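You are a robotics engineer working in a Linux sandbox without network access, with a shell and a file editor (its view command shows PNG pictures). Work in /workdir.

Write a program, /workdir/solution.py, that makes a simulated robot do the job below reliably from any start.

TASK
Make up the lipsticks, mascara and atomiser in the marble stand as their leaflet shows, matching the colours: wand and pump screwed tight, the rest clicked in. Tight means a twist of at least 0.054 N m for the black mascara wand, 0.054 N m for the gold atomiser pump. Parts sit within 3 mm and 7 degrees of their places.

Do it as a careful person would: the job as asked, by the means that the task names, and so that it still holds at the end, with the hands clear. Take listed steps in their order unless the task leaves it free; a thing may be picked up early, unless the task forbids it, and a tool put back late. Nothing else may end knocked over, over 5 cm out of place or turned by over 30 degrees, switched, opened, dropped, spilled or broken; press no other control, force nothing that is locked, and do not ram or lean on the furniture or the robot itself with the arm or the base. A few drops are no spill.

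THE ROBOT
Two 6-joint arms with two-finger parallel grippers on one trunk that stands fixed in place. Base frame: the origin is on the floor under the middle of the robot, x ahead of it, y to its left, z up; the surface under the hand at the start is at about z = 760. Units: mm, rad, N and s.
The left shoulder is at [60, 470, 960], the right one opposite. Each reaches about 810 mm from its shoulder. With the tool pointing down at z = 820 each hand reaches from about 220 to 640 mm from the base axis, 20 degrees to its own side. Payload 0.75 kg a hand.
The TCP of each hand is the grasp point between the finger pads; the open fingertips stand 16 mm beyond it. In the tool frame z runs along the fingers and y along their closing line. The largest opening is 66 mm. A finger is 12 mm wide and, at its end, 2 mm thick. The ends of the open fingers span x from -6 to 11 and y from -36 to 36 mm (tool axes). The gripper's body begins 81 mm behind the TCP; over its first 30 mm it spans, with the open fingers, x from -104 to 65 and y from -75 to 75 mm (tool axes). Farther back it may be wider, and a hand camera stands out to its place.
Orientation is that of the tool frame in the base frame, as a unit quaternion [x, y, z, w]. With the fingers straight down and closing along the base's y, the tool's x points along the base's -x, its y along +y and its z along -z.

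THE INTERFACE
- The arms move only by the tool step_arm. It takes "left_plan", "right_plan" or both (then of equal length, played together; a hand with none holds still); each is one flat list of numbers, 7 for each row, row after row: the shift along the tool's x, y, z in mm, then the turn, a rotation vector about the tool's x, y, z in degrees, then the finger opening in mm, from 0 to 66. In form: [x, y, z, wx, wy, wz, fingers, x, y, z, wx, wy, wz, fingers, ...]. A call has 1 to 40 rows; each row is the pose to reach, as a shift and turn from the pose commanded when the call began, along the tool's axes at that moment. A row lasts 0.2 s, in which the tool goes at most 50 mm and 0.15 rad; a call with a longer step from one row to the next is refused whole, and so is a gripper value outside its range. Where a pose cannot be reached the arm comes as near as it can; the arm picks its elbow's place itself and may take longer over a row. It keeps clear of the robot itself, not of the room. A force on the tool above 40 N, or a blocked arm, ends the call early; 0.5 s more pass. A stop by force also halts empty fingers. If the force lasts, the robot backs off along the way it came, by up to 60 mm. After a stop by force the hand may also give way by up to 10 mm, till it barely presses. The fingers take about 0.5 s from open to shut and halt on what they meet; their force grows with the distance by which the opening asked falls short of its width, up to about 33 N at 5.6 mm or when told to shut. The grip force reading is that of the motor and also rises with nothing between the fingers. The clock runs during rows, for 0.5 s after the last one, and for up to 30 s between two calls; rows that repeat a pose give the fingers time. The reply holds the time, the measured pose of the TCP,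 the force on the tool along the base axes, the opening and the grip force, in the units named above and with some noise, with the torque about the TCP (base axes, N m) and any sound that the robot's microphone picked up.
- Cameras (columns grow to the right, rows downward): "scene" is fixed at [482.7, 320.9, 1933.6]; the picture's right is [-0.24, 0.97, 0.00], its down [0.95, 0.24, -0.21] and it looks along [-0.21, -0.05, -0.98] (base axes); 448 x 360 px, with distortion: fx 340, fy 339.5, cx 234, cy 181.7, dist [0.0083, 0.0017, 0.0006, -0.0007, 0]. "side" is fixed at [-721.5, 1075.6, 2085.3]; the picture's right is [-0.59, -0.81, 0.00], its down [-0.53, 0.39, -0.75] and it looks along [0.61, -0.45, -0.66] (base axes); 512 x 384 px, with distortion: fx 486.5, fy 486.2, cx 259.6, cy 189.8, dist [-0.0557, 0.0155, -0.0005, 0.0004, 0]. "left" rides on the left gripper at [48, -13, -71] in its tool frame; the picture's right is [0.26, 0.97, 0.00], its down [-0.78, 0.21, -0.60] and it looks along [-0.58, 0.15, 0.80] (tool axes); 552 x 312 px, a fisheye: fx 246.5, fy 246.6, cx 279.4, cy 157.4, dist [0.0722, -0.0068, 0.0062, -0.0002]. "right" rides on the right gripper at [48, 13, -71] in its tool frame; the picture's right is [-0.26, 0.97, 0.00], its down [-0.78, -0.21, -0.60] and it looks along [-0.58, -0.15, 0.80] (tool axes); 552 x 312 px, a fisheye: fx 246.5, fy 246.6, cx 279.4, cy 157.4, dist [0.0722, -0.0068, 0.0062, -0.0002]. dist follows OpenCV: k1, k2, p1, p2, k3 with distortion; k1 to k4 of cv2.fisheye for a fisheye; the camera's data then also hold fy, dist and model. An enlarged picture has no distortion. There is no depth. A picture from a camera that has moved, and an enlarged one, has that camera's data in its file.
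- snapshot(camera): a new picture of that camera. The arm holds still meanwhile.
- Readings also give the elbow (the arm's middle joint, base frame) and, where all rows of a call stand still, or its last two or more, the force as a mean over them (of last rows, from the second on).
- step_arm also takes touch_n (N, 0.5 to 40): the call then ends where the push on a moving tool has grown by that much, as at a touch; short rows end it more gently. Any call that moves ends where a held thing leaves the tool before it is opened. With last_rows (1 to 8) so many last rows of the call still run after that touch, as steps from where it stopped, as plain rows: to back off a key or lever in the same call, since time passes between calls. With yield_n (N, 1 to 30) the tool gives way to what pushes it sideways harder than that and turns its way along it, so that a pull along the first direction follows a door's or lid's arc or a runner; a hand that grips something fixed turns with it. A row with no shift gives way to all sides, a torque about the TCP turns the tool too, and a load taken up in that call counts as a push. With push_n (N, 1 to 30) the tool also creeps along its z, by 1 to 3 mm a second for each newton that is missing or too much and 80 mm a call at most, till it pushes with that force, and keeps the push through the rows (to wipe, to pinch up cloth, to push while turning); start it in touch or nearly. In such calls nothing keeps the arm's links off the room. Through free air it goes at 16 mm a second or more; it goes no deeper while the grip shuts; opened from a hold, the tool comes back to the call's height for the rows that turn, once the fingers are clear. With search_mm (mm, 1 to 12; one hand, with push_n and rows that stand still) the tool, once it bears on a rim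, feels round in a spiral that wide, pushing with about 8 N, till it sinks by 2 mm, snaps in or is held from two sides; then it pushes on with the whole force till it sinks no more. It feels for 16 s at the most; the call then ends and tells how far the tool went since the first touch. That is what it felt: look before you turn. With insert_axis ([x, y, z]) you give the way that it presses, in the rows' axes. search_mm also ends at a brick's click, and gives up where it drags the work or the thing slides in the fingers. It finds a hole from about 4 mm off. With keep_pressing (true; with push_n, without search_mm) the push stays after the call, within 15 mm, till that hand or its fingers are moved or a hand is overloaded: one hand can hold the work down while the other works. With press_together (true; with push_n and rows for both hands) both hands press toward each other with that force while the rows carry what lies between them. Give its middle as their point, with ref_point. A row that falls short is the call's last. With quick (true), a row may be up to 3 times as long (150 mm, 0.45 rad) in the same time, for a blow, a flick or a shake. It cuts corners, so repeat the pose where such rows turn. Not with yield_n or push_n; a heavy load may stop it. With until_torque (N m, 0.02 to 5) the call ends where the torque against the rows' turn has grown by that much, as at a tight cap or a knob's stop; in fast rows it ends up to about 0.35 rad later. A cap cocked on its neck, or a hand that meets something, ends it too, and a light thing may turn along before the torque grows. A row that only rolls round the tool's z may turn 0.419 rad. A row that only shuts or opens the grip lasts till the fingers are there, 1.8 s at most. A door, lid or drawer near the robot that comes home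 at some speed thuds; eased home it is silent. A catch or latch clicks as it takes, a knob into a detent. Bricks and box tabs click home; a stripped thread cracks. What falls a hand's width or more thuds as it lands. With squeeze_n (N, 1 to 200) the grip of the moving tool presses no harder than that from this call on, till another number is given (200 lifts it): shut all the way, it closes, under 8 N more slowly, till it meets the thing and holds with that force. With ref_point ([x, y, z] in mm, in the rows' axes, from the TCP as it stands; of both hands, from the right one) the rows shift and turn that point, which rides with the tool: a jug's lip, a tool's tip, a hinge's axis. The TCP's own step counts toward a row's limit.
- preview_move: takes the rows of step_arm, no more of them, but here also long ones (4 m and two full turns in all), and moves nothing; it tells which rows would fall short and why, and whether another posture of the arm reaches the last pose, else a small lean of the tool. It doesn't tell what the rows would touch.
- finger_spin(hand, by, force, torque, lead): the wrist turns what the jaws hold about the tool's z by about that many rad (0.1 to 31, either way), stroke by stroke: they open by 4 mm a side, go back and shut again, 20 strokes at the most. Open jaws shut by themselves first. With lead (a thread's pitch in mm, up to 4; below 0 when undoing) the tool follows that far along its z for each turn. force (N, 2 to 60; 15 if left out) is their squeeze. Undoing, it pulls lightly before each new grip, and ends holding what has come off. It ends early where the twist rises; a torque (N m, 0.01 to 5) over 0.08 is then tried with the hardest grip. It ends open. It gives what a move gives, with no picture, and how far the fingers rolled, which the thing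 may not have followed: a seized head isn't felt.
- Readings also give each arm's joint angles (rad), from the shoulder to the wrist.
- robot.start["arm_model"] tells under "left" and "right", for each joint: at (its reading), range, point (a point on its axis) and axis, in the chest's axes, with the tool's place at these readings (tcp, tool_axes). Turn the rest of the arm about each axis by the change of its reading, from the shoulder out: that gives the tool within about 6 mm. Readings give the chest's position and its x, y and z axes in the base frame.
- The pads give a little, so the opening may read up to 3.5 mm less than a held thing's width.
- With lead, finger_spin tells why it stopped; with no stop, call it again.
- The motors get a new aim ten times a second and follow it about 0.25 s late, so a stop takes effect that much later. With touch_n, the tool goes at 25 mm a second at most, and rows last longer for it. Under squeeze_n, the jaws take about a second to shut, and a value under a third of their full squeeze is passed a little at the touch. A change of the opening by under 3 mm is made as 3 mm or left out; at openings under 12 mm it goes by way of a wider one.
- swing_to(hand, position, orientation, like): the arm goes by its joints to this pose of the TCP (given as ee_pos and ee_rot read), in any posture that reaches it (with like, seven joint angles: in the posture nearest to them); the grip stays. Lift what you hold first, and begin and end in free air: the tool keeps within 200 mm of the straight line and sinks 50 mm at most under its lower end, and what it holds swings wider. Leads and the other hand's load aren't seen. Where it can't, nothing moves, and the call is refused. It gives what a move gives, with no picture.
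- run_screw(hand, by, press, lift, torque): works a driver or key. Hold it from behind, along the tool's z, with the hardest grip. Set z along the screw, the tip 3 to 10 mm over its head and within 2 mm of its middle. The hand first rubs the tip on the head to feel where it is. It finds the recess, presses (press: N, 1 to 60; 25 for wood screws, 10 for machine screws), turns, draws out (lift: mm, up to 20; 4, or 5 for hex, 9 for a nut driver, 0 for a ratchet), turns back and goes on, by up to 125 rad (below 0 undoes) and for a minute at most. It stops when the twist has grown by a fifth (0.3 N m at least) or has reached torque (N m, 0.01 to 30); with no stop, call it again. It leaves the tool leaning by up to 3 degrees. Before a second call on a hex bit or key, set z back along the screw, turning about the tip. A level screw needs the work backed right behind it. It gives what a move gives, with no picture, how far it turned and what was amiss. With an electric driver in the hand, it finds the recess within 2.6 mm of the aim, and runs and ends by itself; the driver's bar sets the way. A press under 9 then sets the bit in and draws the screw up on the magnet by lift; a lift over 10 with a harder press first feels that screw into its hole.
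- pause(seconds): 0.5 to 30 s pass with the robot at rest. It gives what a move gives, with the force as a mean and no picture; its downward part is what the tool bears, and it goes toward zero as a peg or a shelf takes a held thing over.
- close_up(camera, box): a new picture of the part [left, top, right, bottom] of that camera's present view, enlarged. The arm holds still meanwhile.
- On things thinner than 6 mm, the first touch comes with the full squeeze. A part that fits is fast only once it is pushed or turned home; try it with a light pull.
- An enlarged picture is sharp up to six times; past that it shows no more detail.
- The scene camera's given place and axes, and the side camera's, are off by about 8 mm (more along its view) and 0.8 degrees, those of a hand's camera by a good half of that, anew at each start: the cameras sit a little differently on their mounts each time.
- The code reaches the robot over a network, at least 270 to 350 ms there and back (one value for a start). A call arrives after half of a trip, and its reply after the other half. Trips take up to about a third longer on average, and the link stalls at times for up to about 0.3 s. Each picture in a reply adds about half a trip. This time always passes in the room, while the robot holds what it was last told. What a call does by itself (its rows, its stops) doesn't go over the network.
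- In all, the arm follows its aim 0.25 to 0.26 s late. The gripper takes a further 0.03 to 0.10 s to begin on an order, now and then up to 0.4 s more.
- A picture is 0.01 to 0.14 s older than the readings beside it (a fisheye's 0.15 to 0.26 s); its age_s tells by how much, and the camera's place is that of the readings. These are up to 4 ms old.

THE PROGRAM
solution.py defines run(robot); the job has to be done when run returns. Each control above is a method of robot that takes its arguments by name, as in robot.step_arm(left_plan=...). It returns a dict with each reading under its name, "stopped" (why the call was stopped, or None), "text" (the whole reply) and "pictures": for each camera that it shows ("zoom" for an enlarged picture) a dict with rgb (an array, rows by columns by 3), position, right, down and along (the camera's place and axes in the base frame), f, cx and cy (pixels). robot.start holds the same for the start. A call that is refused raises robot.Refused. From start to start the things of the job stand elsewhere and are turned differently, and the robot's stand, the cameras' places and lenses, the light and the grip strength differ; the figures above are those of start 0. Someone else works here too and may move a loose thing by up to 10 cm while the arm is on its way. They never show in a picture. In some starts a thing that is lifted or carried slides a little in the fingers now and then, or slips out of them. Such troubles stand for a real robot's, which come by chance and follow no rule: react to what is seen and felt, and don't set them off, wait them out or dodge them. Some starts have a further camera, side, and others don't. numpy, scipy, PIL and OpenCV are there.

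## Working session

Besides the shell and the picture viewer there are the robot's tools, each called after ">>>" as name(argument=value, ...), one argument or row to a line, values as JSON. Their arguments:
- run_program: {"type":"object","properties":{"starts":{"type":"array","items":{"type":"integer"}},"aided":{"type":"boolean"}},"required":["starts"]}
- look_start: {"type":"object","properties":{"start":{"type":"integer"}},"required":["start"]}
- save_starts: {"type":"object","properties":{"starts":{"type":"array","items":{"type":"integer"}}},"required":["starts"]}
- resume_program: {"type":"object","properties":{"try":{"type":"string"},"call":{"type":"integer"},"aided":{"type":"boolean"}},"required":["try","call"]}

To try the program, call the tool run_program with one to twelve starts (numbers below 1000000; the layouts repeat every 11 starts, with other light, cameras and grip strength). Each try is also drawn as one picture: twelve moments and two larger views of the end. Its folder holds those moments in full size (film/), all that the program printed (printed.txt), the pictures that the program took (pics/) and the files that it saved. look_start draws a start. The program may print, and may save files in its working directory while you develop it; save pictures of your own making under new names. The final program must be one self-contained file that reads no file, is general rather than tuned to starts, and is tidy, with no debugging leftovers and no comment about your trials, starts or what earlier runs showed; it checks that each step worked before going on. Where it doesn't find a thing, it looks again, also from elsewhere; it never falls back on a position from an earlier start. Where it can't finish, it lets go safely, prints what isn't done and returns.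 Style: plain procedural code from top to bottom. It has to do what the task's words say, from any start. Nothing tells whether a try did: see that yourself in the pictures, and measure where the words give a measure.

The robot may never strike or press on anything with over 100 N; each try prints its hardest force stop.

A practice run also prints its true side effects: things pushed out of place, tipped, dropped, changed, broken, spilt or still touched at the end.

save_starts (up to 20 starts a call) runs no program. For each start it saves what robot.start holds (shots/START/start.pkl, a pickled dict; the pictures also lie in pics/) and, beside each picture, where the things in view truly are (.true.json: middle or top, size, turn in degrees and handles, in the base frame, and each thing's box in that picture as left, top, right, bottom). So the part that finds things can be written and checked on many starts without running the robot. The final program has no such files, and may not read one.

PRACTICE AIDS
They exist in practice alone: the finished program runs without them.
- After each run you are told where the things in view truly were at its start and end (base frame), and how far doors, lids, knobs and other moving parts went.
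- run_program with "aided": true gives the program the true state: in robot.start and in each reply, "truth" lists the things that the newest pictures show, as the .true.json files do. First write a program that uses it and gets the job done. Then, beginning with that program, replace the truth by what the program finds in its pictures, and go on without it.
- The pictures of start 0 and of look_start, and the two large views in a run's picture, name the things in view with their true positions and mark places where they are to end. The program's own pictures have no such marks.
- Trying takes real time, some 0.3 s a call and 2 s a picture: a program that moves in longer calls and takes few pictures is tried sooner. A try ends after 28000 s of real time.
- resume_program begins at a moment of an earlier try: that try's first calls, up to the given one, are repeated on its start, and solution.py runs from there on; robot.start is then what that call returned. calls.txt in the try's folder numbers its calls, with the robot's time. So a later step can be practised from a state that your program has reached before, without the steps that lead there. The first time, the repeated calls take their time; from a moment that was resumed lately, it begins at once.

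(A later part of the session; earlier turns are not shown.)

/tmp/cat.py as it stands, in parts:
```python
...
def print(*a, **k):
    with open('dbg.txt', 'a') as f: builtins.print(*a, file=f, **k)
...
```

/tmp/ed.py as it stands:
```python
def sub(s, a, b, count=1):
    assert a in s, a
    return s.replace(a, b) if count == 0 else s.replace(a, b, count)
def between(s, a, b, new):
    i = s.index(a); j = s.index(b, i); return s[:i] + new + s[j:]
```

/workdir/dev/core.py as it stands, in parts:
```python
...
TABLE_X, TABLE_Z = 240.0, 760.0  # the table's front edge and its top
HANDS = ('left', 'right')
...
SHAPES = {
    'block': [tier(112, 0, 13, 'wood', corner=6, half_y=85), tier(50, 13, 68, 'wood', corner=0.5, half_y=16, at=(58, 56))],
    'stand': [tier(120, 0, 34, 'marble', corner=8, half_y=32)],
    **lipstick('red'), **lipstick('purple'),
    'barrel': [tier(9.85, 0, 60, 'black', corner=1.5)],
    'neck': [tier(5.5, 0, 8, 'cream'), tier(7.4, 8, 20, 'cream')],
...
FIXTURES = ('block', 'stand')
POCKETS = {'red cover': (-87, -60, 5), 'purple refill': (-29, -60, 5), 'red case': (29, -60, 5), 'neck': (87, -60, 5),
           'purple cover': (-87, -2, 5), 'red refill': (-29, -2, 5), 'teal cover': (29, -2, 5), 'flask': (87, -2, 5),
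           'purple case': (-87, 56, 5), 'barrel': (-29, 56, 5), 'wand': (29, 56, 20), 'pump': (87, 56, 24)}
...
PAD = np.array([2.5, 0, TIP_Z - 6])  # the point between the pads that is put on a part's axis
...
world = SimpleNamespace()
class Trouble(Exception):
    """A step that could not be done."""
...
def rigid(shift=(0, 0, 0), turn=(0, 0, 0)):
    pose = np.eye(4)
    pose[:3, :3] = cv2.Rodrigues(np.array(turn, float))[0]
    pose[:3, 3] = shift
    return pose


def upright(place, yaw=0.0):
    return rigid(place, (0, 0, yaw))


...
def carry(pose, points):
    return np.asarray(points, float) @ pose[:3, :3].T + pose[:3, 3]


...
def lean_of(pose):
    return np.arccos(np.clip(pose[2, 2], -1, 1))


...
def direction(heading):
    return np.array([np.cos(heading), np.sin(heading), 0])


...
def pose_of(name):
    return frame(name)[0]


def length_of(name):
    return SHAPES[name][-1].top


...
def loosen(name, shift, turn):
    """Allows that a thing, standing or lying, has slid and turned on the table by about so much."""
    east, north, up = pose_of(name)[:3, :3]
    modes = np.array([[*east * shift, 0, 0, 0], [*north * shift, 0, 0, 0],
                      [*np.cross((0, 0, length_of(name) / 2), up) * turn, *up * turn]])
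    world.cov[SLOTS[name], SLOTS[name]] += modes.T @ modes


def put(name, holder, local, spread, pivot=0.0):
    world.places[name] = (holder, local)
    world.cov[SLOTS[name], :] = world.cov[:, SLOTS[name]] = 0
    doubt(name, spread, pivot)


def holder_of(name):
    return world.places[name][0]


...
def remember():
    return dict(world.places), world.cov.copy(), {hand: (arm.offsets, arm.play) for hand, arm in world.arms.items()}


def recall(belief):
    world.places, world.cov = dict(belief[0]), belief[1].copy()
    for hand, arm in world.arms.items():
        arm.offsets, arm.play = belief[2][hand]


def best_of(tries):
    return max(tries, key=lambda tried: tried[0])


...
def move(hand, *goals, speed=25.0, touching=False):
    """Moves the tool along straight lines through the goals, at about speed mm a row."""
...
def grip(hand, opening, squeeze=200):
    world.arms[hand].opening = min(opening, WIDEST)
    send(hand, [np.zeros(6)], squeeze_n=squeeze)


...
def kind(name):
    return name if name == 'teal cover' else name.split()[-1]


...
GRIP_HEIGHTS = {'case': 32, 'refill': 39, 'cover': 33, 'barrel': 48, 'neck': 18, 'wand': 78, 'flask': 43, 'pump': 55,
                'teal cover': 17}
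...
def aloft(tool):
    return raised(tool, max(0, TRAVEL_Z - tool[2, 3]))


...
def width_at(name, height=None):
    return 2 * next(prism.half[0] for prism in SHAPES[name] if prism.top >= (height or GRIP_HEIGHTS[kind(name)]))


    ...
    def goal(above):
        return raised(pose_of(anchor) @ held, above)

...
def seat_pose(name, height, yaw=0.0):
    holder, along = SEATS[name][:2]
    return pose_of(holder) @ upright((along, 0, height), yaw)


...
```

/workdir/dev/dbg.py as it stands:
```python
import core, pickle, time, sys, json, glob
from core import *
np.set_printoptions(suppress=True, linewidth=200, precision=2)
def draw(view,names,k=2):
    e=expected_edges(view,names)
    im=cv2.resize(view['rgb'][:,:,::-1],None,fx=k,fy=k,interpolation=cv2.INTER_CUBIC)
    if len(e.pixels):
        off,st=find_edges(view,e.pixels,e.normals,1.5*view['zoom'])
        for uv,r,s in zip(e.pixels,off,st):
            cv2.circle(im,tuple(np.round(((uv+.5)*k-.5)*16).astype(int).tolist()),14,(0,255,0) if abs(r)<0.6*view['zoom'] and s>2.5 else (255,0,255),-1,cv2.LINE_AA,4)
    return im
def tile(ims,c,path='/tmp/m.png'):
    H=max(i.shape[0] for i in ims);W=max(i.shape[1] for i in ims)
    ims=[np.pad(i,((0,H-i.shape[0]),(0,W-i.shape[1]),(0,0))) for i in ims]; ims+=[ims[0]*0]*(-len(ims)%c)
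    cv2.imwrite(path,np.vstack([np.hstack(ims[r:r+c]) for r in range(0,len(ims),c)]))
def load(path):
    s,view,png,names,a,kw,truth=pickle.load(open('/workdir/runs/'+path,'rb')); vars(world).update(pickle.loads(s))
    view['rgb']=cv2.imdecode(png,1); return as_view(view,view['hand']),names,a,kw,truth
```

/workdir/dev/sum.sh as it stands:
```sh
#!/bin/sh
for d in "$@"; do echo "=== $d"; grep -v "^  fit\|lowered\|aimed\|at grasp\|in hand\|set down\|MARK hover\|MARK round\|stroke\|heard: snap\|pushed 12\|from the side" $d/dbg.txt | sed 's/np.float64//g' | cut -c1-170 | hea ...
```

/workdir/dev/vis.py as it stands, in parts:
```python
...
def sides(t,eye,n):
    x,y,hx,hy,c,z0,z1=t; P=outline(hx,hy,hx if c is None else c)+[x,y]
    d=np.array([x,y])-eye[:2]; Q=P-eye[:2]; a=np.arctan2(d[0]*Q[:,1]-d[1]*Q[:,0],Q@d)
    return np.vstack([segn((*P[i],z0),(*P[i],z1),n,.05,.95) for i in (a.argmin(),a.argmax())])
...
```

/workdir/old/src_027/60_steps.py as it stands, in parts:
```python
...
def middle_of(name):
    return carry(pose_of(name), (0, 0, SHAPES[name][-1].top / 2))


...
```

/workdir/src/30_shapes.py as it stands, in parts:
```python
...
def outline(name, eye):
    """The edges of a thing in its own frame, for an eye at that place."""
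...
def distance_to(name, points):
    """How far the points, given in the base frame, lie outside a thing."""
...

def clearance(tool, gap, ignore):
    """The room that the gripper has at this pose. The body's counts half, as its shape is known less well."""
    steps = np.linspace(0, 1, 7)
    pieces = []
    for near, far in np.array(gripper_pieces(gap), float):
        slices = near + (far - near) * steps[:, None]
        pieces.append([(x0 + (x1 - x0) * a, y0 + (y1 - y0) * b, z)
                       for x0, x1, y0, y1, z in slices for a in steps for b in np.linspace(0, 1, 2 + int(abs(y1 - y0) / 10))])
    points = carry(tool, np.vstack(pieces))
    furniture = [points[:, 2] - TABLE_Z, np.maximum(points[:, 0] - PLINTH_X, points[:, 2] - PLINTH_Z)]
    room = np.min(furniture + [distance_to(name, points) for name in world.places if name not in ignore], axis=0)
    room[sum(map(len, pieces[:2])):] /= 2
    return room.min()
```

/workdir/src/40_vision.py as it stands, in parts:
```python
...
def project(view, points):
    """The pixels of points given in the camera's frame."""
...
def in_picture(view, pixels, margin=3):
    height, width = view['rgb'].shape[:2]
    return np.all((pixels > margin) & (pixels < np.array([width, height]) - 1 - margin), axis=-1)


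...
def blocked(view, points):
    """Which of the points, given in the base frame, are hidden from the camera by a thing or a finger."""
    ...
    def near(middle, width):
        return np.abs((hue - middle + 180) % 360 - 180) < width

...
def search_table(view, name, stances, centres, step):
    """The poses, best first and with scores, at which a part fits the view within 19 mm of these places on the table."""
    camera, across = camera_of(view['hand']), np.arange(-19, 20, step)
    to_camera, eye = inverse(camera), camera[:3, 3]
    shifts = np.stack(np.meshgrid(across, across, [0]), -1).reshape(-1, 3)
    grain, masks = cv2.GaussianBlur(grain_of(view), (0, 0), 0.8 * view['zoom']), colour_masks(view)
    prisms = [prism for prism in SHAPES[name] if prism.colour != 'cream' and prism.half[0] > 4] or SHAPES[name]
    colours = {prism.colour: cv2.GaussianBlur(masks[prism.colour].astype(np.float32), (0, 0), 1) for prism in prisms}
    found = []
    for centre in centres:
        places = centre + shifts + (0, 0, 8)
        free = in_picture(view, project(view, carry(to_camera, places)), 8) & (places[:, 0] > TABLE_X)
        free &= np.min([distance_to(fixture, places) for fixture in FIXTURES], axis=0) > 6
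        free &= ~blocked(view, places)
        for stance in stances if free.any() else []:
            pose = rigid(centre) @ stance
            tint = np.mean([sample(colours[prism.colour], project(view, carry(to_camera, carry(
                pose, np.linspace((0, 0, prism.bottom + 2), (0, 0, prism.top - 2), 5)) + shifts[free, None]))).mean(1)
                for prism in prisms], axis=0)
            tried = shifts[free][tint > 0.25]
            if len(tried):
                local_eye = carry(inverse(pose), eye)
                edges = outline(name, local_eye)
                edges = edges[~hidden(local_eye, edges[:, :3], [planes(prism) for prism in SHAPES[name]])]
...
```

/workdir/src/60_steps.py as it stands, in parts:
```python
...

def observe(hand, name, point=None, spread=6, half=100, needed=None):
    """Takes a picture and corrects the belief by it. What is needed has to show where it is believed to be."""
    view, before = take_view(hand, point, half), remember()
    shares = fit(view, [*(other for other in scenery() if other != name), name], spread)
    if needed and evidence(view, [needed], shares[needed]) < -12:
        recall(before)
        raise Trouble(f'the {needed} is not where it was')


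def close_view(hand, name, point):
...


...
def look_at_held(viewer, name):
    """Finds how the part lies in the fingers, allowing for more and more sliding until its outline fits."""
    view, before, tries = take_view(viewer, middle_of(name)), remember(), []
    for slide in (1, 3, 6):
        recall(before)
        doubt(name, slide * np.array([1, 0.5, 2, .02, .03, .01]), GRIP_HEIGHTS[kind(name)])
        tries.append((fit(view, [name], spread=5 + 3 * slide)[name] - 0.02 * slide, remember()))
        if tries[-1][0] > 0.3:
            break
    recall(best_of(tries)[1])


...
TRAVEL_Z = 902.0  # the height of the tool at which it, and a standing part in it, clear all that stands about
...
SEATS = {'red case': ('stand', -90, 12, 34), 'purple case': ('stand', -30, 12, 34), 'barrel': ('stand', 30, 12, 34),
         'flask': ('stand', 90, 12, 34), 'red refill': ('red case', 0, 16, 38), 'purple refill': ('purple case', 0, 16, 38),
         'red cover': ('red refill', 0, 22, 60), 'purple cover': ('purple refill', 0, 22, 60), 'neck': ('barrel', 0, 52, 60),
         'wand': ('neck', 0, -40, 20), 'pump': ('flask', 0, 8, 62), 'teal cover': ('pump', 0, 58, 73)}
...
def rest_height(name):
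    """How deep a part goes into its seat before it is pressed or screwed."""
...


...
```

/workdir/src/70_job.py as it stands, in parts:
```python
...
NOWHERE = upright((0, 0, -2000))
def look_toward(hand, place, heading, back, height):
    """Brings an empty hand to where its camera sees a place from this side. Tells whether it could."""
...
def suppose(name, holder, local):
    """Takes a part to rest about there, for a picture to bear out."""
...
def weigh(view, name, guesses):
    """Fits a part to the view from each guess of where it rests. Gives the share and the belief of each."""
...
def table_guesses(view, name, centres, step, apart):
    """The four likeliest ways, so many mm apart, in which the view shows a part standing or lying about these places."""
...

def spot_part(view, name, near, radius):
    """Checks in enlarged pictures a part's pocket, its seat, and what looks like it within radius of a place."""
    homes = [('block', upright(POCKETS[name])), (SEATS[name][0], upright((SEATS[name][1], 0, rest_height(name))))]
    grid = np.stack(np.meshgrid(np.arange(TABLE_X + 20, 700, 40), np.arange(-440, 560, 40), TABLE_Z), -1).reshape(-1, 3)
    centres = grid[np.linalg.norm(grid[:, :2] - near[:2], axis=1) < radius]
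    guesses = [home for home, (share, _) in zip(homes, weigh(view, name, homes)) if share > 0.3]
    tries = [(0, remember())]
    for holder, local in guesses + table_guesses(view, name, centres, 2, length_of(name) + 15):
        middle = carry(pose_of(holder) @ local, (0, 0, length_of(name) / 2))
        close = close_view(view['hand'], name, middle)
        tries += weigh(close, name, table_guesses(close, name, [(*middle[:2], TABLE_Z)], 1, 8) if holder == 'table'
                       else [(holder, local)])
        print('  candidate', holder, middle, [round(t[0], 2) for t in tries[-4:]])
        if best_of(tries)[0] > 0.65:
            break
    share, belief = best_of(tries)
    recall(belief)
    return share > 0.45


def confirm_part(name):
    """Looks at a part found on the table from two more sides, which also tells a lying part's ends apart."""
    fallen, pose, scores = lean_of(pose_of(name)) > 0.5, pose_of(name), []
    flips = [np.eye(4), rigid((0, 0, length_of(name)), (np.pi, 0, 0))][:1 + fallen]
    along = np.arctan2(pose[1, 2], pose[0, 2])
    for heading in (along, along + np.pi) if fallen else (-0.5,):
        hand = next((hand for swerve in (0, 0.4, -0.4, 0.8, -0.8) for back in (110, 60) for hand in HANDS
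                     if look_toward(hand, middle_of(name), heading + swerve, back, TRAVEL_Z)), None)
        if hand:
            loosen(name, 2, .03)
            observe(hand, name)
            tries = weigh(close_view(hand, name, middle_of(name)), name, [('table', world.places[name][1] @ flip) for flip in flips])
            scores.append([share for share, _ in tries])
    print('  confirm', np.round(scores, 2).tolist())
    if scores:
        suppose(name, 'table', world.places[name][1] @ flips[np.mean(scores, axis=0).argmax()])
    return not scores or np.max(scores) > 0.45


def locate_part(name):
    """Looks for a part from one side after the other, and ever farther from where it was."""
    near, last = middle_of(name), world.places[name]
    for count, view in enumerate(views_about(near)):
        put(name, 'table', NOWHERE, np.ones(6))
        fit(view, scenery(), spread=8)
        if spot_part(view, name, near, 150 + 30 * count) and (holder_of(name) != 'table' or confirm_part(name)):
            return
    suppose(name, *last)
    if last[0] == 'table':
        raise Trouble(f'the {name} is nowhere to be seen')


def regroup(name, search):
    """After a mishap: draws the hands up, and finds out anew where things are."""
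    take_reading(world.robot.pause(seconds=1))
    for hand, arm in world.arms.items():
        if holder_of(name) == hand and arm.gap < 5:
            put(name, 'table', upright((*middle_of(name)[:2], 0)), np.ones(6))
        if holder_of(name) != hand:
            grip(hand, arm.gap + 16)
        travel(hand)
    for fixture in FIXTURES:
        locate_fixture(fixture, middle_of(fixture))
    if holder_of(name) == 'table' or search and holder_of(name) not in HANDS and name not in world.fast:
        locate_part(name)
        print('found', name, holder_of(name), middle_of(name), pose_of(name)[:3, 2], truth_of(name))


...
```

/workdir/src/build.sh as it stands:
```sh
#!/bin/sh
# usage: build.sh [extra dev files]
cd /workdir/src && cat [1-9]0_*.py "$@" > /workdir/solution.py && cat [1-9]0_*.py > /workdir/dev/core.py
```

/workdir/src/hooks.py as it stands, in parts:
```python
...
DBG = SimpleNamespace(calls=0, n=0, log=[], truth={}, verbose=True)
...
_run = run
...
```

```bash
cd /workdir/runs; grep -h "^seated" 033*/dbg.txt 034*/dbg.txt | sed 's/np.float64//g' | cut -c1-120 | sort | awk '{print}' | head -70
```

```text
seated barrel [ 0.02  0.05 11.99] 1.0 [(0.68), (0.61)] [([436.0, 150.0, 802.0], 0)]
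seated barrel [ 0.16  0.02 13.3 ] 0.0 [(0.67), (0.44)] [([494.0, 146.0, 802.0], 0)]
seated barrel [-0.01  0.02 12.18] 1.0 [(0.61), (0.55)] [([463.0, 158.0, 802.0], 0)]
seated barrel [-0.43  0.38 13.48] 1.0 [(0.54), (0.57)] [([434.0, 138.0, 802.0], 0)]
seated flask [-0.08  0.07 11.81] 0.0 [(0.72), (0.65)] [([456.0, 83.0, 803.0], 0)]
seated flask [-0.13  0.02 11.76] 0.0 [(0.68), (0.62)] [([434.0, 90.0, 803.0], 0)]
seated flask [-0.2  -0.1  11.54] 0.0 [(0.68), (0.62)] [([460.0, 98.0, 803.0], 0)]
seated neck [ 0.03 -0.01 52.01] 1.0 [(0.74)] [([436.0, 150.0, 834.0], 0)]
seated neck [ 0.19  0.12 52.07] 0.0 [(0.7)] [([434.0, 139.0, 834.0], 0)]
seated neck [ 0.22 -0.1  52.07] 1.0 [(0.74)] [([464.0, 158.0, 834.0], 0)]
seated neck [-0.03  0.2  51.98] 0.0 [(0.81)] [([494.0, 146.0, 834.0], 0)]
seated pump [-0.09 -0.4  14.87] 1.0 [(0.67), (0.64)] [([435.0, 90.0, 823.0], 0)]
seated pump [-0.12 -0.38  8.68] 1.0 [(0.65), (0.57)] [([434.0, 90.0, 817.0], 0)]
seated pump [-0.3  -0.37 14.92] 1.0 [(0.65), (0.62)] [([461.0, 98.0, 823.0], 0)]
seated pump [-0.77 -0.54 16.04] 1.0 [(0.56), (0.62)] [([434.0, 90.0, 823.0], 0)]
seated purple case [-0.03 -0.02 11.78] 0.0 [(0.98), (0.9)] [([466.0, 217.0, 791.0], 0)]
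seated purple case [-0.06 -0.07 11.32] 0.0 [(0.98), (0.88)] [([438.0, 210.0, 791.0], 0)]
seated purple case [-0.09 -0.13 12.01] 0.0 [(0.94), (0.88)] [([469.0, 201.0, 791.0], 0)]
seated purple case [-0.19 -0.14 11.72] 0.0 [(0.95), (0.87)] [([411.0, 194.0, 791.0], 0)]
seated purple cover [ 0.18 -0.11 22.17] 0.0 [(0.75)] [([469.0, 201.0, 832.0], 0)]
seated purple cover [ 0.35  0.23 22.13] 0.0 [(0.79)] [([439.0, 210.0, 832.0], 0)]
seated purple cover [ 0.42  0.28 22.17] 0.0 [(0.75)] [([411.0, 195.0, 832.0], 0)]
seated purple cover [-0.1   0.18 22.14] 0.0 [(0.84)] [([466.0, 217.0, 832.0], 0)]
seated purple refill [ 0.14 -0.02 15.99] 0.0 [(0.58)] [([439.0, 209.0, 818.0], 0)]
seated purple refill [-0.06 -0.11 15.94] 0.0 [(0.59)] [([411.0, 194.0, 818.0], 0)]
seated purple refill [-0.15 -0.19 15.91] 0.0 [(0.62)] [([469.0, 200.0, 818.0], 0)]
seated purple refill [-0.2   0.12 15.94] 0.0 [(0.61)] [([466.0, 217.0, 818.0], 0)]
seated red case [-0.01 -0.04 11.66] 0.0 [(0.97), (0.91)] [([440.0, 269.0, 791.0], 0)]
seated red case [-0.1  -0.04 12.42] 0.0 [(0.97), (0.91)] [([445.0, 256.0, 791.0], 0)]
seated red case [-0.15 -0.15 11.63] 0.0 [(0.95), (0.9)] [([469.0, 278.0, 791.0], 0)]
seated red case [-0.16  0.06 12.69] 0.0 [(0.97), (0.87)] [([389.0, 251.0, 791.0], 0)]
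seated red cover [ 0.   0.2 22.1] 0.0 [(0.88)] [([445.0, 256.0, 832.0], 0)]
seated red cover [ 0.12 -0.14 22.04] 0.0 [(0.79)] [([389.0, 250.0, 832.0], 0)]
seated red cover [ 0.17 -0.3  22.08] 0.0 [(0.88)] [([469.0, 277.0, 832.0], 0)]
seated red cover [ 0.29  0.13 22.11] 0.0 [(0.79)] [([441.0, 269.0, 832.0], 0)]
seated red refill [-0.05 -0.14 15.98] 0.0 [(0.57)] [([441.0, 269.0, 818.0], 0)]
seated red refill [-0.07 -0.04 15.93] 0.0 [(0.59)] [([445.0, 256.0, 818.0], 0)]
seated red refill [-0.11 -0.15 15.9 ] 0.0 [(0.61)] [([389.0, 250.0, 818.0], 0)]
seated red refill [-0.16 -0.11 15.95] 0.0 [(0.65)] [([468.0, 278.0, 818.0], 0)]
seated teal cover [-0.07 -0.05 58.05] 0.0 [(0.75)] [([434.0, 90.0, 850.0], 0)]
seated teal cover [-0.18  0.11 58.02] 0.0 [(0.86)] [([460.0, 98.0, 850.0], 0)]
seated wand [  0.01   0.12 -32.95] 0.0 [(0.78), (0.63)] [([494.0, 146.0, 835.0], 0)]
seated wand [  0.08   0.04 -39.19] 0.0 [(0.58), (0.39)] [([436.0, 150.0, 829.0], 0)]
seated wand [  0.1   -0.11 -32.19] 0.0 [(0.67), (0.6)] [([433.0, 139.0, 835.0], 0)]
seated wand [ -0.09   0.25 -32.38] 0.0 [(0.84), (0.7)] [([436.0, 149.0, 835.0], 0)]
seated wand [ -0.14   0.15 -33.16] 0.0 [(0.86), (0.83)] [([464.0, 158.0, 835.0], 0)]
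```

```bash
cd /workdir/src; python3 - <<'E'
exec(open('/tmp/ed.py').read())
s=open('70_job.py').read()
s=between(s,'def spot_part(','    tries = [(0, remember())]','''def spot_part(view, name, near, radius):
    """Checks in enlarged pictures what looks like a part within radius of a place, and its pocket or seat if close by."""
    homes = [('block', upright(POCKETS[name])), (SEATS[name][0], upright((SEATS[name][1], 0, rest_height(name))))]
    homes = [(holder, local) for holder, local in homes if np.linalg.norm((pose_of(holder) @ local)[:2, 3] - near[:2]) < 50]
    grid = np.stack(np.meshgrid(np.arange(TABLE_X + 20, 700, 40), np.arange(-440, 560, 40), TABLE_Z), -1).reshape(-1, 3)
    centres = grid[np.linalg.norm(grid[:, :2] - near[:2], axis=1) < radius]
    guesses = [home for home, (share, _) in zip(homes, weigh(view, name, homes)) if share > 0.3]
''')
s=between(s,'def confirm_part(','def locate_part(','''def confirm_part(name):
    """Looks at a found part from two more sides. That tells a lying part's ends apart, and a hole from what fits it."""
    fallen, pose, holder, scores = lean_of(pose_of(name)) > 0.5, pose_of(name), holder_of(name), []
    flips = [np.eye(4), rigid((0, 0, length_of(name)), (np.pi, 0, 0))][:1 + fallen]
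    along = np.arctan2(pose[1, 2], pose[0, 2])
    for heading in (along, along + np.pi) if fallen else (-0.9, 0.5):
        hand = next((hand for swerve in (0, 0.4, -0.4, 0.8, -0.8) for back in (110, 60) for hand in HANDS
                     if look_toward(hand, middle_of(name), heading + swerve, back, TRAVEL_Z + 20 * (holder != 'table'))), None)
        if hand:
            if holder == 'table':
                loosen(name, 2, .03)
            observe(hand, name)
            guesses = [(holder, world.places[name][1] @ flip) for flip in flips]
            scores.append([share for share, _ in weigh(close_view(hand, name, middle_of(name)), name, guesses)])
    print('  confirm', holder, np.round(scores, 2).tolist())
    if scores:
        suppose(name, holder, world.places[name][1] @ flips[np.mean(scores, axis=0).argmax()])
    return not scores or (np.max(scores) if holder == 'table' else np.mean(scores)) > 0.45


''')
s=sub(s,"and (holder_of(name) != 'table' or confirm_part(name)):","and confirm_part(name):")
open('70_job.py','w').write(s)
s=open('60_steps.py').read()
s=sub(s,'''    recall(best_of(tries)[1])
    print('seated',''','''    share, belief = best_of(tries)
    recall(belief)
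    if share < 0.3 and name not in world.fast:
        lose(name)
        raise Trouble(f'the {name} is not in its seat')
    print('seated',''')
s=sub(s,'''def observe(hand, name''','''def lose(name):
    """Takes a part to have fallen somewhere near, so that it is looked for."""
    put(name, 'table', upright((*middle_of(name)[:2], 0)), np.ones(6))


def observe(hand, name''')
open('60_steps.py','w').write(s)
s=open('70_job.py').read()
s=sub(s,"            put(name, 'table', upright((*middle_of(name)[:2], 0)), np.ones(6))\n","            lose(name)\n")
open('70_job.py','w').write(s)
E
grep -l "nowhere to be seen" ../runs/0*/dbg.txt; grep -n "Trouble" ../runs/033*/dbg.txt | cut -c1-150 | head -30; grep -B3 -A3 "left the tool" ../runs/0*/dbg.txt | cut -c1-200
```

```text
../runs/029_start6/dbg.txt
../runs/031_start8/dbg.txt
../runs/031_start9/dbg.txt
../runs/033_start10/dbg.txt:312:Trouble: the neck is not where it was
../runs/033_start10/dbg.txt:337:Trouble: the neck lies out of reach
../runs/033_start10/dbg.txt:388:Trouble: the neck lies out of reach
../runs/033_start10/dbg.txt:409:Trouble: the neck lies out of reach
../runs/033_start10/dbg.txt:477:Trouble: the neck lies out of reach
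../runs/033_start12/dbg.txt:399:Trouble: the wand does not go in
../runs/033_start14/dbg.txt:66:Trouble: the purple case is not where it was
../runs/033_start8/dbg.txt:143:Trouble: the left hand cannot reach [519.  84. 933.]
../runs/033_start8/dbg.txt:147:Trouble: the left hand cannot reach [520.  84. 933.]
../runs/033_start8/dbg.txt:151:Trouble: the left hand cannot reach [520.  84. 933.]
../runs/033_start8/dbg.txt:155:Trouble: the left hand cannot reach [520.  84. 933.]
../runs/033_start8/dbg.txt:159:Trouble: the left hand cannot reach [520.  84. 933.]
../runs/033_start8/dbg.txt:214:Trouble: the right hand cannot reach [369.  59. 902.]
../runs/025_start2/dbg.txt-  9.50 q -0.061 lead 9.9 T [0.12, 0.0, 0.08] F [3.1, -1.6, 4.5] pos [458.1, 205.3, 861.2] ([467.0, 195.0, 833.0], 145.0, 5)
../runs/025_start2/dbg.txt-  9.88 q -0.449 lead 4.2 T [0.06, 0.02, 0.14] F [4.1, -0.2, 4.3] pos [458.9, 209.7, 861.2] ([466.0, 195.0, 833.0], 134.0, 5)
../runs/025_start2/dbg.txt-  10.26 q -0.839 lead 6.3 T [-0.04, 0.0, 0.15] F [4.2, -0.1, 4.2] pos [460.7, 214.6, 860.8] ([466.0, 195.0, 833.0], 135.0, 5)
../runs/025_start2/dbg.txt:   #497 step_arm TEXT ['stopped in row 4 (left hand): the held thing left the tool; the commanded pose is now the measured one']
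../runs/025_start2/dbg.txt-  10.64 q -1.222 lead 0.0 T [0.02, 0.03, -0.03] F [3.2, -0.9, -1.2] pos [465.9, 223.2, 860.5] ([466.0, 195.0, 833.0], 169.0, 5)
../runs/025_start2/dbg.txt-  11.02 q -1.596 lead -10.0 T [-0.1, 0.06, 0.16] F [-0.8, 2.7, 0.8] pos [465.8, 225.0, 860.5] ([468.0, 192.0, 833.0], -168.0, 4)
../runs/025_start2/dbg.txt-  11.40 q -1.974 lead -6.0 T [0.02, -0.08, 0.05] F [-4.2, 3.0, 0.1] pos [462.9, 223.6, 857.9] ([471.0, 192.0, 833.0], -160.0, 3)
```

```bash
cd /workdir/src; python3 - <<'E'
exec(open('/tmp/ed.py').read())
s=open('30_shapes.py').read()
s=sub(s,'''def clearance(tool''','''def ground_under(places):
    """For each place, the height of what is under it: the table, the block or the stand."""
    low = np.column_stack([np.asarray(places)[:, :2], np.full(len(places), TABLE_Z + 5)])
    return TABLE_Z + np.max([SHAPES[name][0].top * (distance_to(name, low) <= 0) for name in FIXTURES], axis=0)


def clearance(tool''')
open('30_shapes.py','w').write(s)
s=open('40_vision.py').read()
s=sub(s,'''fits the view within 19 mm of these places on the table."""''','''fits the view, resting within 19 mm of these places."""''')
s=between(s,'''    for centre in centres:
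        places = centre''','''            pose = rigid(centre) @ stance''','''    cells = [np.r_[centre[:2], ground] for centre in centres for ground in np.unique(ground_under(centre + shifts))]
    for centre in cells:
        places = centre + shifts + (0, 0, 8)
        free = in_picture(view, project(view, carry(to_camera, places)), 8) & (places[:, 0] > TABLE_X)
        free &= (ground_under(places) == centre[2]) & (np.min([distance_to(other, places) for other in FIXTURES], axis=0) > 6)
        free &= ~blocked(view, places)
        for stance in stances if free.any() else []:
''')
open('40_vision.py','w').write(s)
s=open('70_job.py').read()
s=sub(s,"table_guesses(close, name, [(*middle[:2], TABLE_Z)], 1, 8)","table_guesses(close, name, [middle], 1, 8)")
open('70_job.py','w').write(s)
E
cat > x4.py <<'E'
_experiment3 = experiment
def experiment(robot):
    global reach_round, bring_over, set_down
    n=int(os.getcwd().split('start')[-1]); rng=np.random.default_rng(n)
    if n in (39,42): return _experiment3(robot)
    early=['red case','purple case','barrel','flask','red refill','purple refill']; late=['red cover','purple cover','neck','wand','pump','teal cover']
    events={('stand',rng.choice(early+late)),('block',rng.choice(early+late)),('table',rng.choice(early+late[:3])),('slide',rng.choice(early+late))}
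    events.add(('slip '+('right','left')[n%2],['purple cover','neck','teal cover','purple refill','flask'][n//2%5]))
    events={(a,str(b)) for a,b in events}; print('EVENTS',events)
    def due(kind,name):
        if (kind,name) in events: events.remove((kind,name)); print('EVENT',kind,name,'call',DBG.calls); return True
    def shift(name):
        h,local=world.places[name]
        for _ in range(200):
            d=direction(rng.uniform(0,6.3))*rng.uniform(30,100); p=local[:3,3]
            world.places[name]=(h,upright(p+d,rng.uniform(-.3,.3))@rigid(-p)@local)
            q=pose_of(name); pts=carry(q,outline(name,np.zeros(3))[:,:3]); pts[:,2]=765
            if pts[:,0].min()>260 and q[0,3]<(490 if name in FIXTURES else 400) and all(distance_to(f,pts).min()>(5 if name in FIXTURES else 25) for f in FIXTURES if f!=name): print('  EVENT shift',d); return
        world.places[name]=(h,local)
    def slip(hand,name,goal):
        tool=pose_of(hand); mid=aloft(tool).copy(); mid[:2,3]+=(goal[:2]-tool[:2,3])*rng.uniform(0,1)
        move(hand,aloft(tool),mid); print('  EVENT dropped at',middle_of(name)); grip(hand,width_at(name)+10); grip(hand,0)
    _reach,_bring,_set=reach_round,bring_over,set_down
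    def reach_round(hand,name,anchor,held):
        if holder_of(name)=='block' and due('block',name): shift('block')
        if holder_of(name)=='table' and due('table',name): shift(name)
        _reach(hand,name,anchor,held)
    def bring_over(hand,name,yaw):
        if due('stand',name): shift('stand')
        if due('slide',name):
            h,l=world.places[name]; g=(0,0,GRIP_HEIGHTS[kind(name)]); world.places[name]=(h,rigid(PAD+(rng.uniform(-2,2),0,rng.uniform(-4,4)),(0,rng.uniform(-.12,.12),0))@rigid(-PAD)@l)
        if due('slip left',name): slip(hand,name,seat_pose(name,0)[:3,3])
        _bring(hand,name,yaw)
    def set_down(hand,name,part):
        if hand=='right' and due('slip right',name): slip(hand,name,part[:3,3])
        _set(hand,name,part)
    _run(robot)
    builtins.print('not done:', [name for name in SEATS if name not in world.fast])
E
./build.sh hooks.py x3.py x4.py; cd ../dev; cat > t23.py <<'E'
from dbg import *
view,names,a,kw,truth=load(sys.argv[1]); name=sys.argv[2]; world.fast=set()
print(names,[(t['centre'],t['tilt']) for n,t in truth.items() if all(w in n for w in name.split())])
near=middle_of(name); put(name,'table',NOWHERE,np.ones(6))
grid = np.stack(np.meshgrid(np.arange(TABLE_X + 20, 700, 40), np.arange(-440, 560, 40), TABLE_Z), -1).reshape(-1, 3)
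centres = grid[np.linalg.norm(grid[:, :2] - near[:2], axis=1) < 200]
t=time.time(); g=table_guesses(view,name,centres,2,length_of(name)+15); print(time.time()-t)
for (h,l),(s,_) in zip(g,weigh(view,name,g)): print(carry(l,(0,0,length_of(name)/2))+(0,0,760),l[2,2],s)
E
python3 t23.py 033_start12/fits/155.pkl "red cover"; python3 t23.py 033_start10/fits/028.pkl "red case"; python3 t23.py 033_start14/fits/037.pkl "purple case"; python3 t23.py 033_start10/fits/206.pkl "neck"
```

```text
['block', 'neck', 'purple cover', 'teal cover', 'wand', 'pump', 'stand', 'red case', 'red refill', 'flask', 'purple case', 'purple refill', 'barrel', 'red cover'] [([332.0, 54.0, 782.0], 0)]
1.1641910076141357
[341.   51.  781.4] 1.0 0.717948717948718
[389.  219.  805.3] 0.0 0.3026315789473684
[367.   43.  771.3] 0.0 0.19811320754716982
['block', 'red cover', 'purple refill', 'neck', 'purple cover', 'red refill', 'teal cover', 'flask', 'purple case', 'barrel', 'wand', 'pump', 'stand', 'red case'] [([324.0, 62.0, 779.0], 0)]
1.4947550296783447
[321.  59. 779.] 1.0 0.7762237762237763
[339.  35. 772.] 0.0 0.5084745762711864
[361.  69. 772.] 0.0 0.1590909090909091
['block', 'red cover', 'purple refill', 'neck', 'purple cover', 'red refill', 'teal cover', 'flask', 'barrel', 'wand', 'pump', 'stand', 'red case', 'purple case'] [([507.0, -20.0, 784.0], 0)]
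1.6125431060791016
[509.  -7. 785.] 0.0 0.3448275862068966
[441.  35. 772.] 0.0 0.3780487804878049
[467.   9. 785.] 0.0 0.27692307692307694
['block', 'teal cover', 'wand', 'pump', 'stand', 'red case', 'red refill', 'red cover', 'flask', 'purple case', 'purple refill', 'purple cover', 'barrel', 'neck'] [([328.0, 165.0, 767.0], 90)]
2.8196420669555664
[327.  157.  767.4] 0.0 0.2753623188405797
[257.  -31.  767.4] 0.0 0.1917808219178082
[261.  -79.  767.4] 0.0 0.0
[307.  147.  767.4] 0.0 0.3375
```

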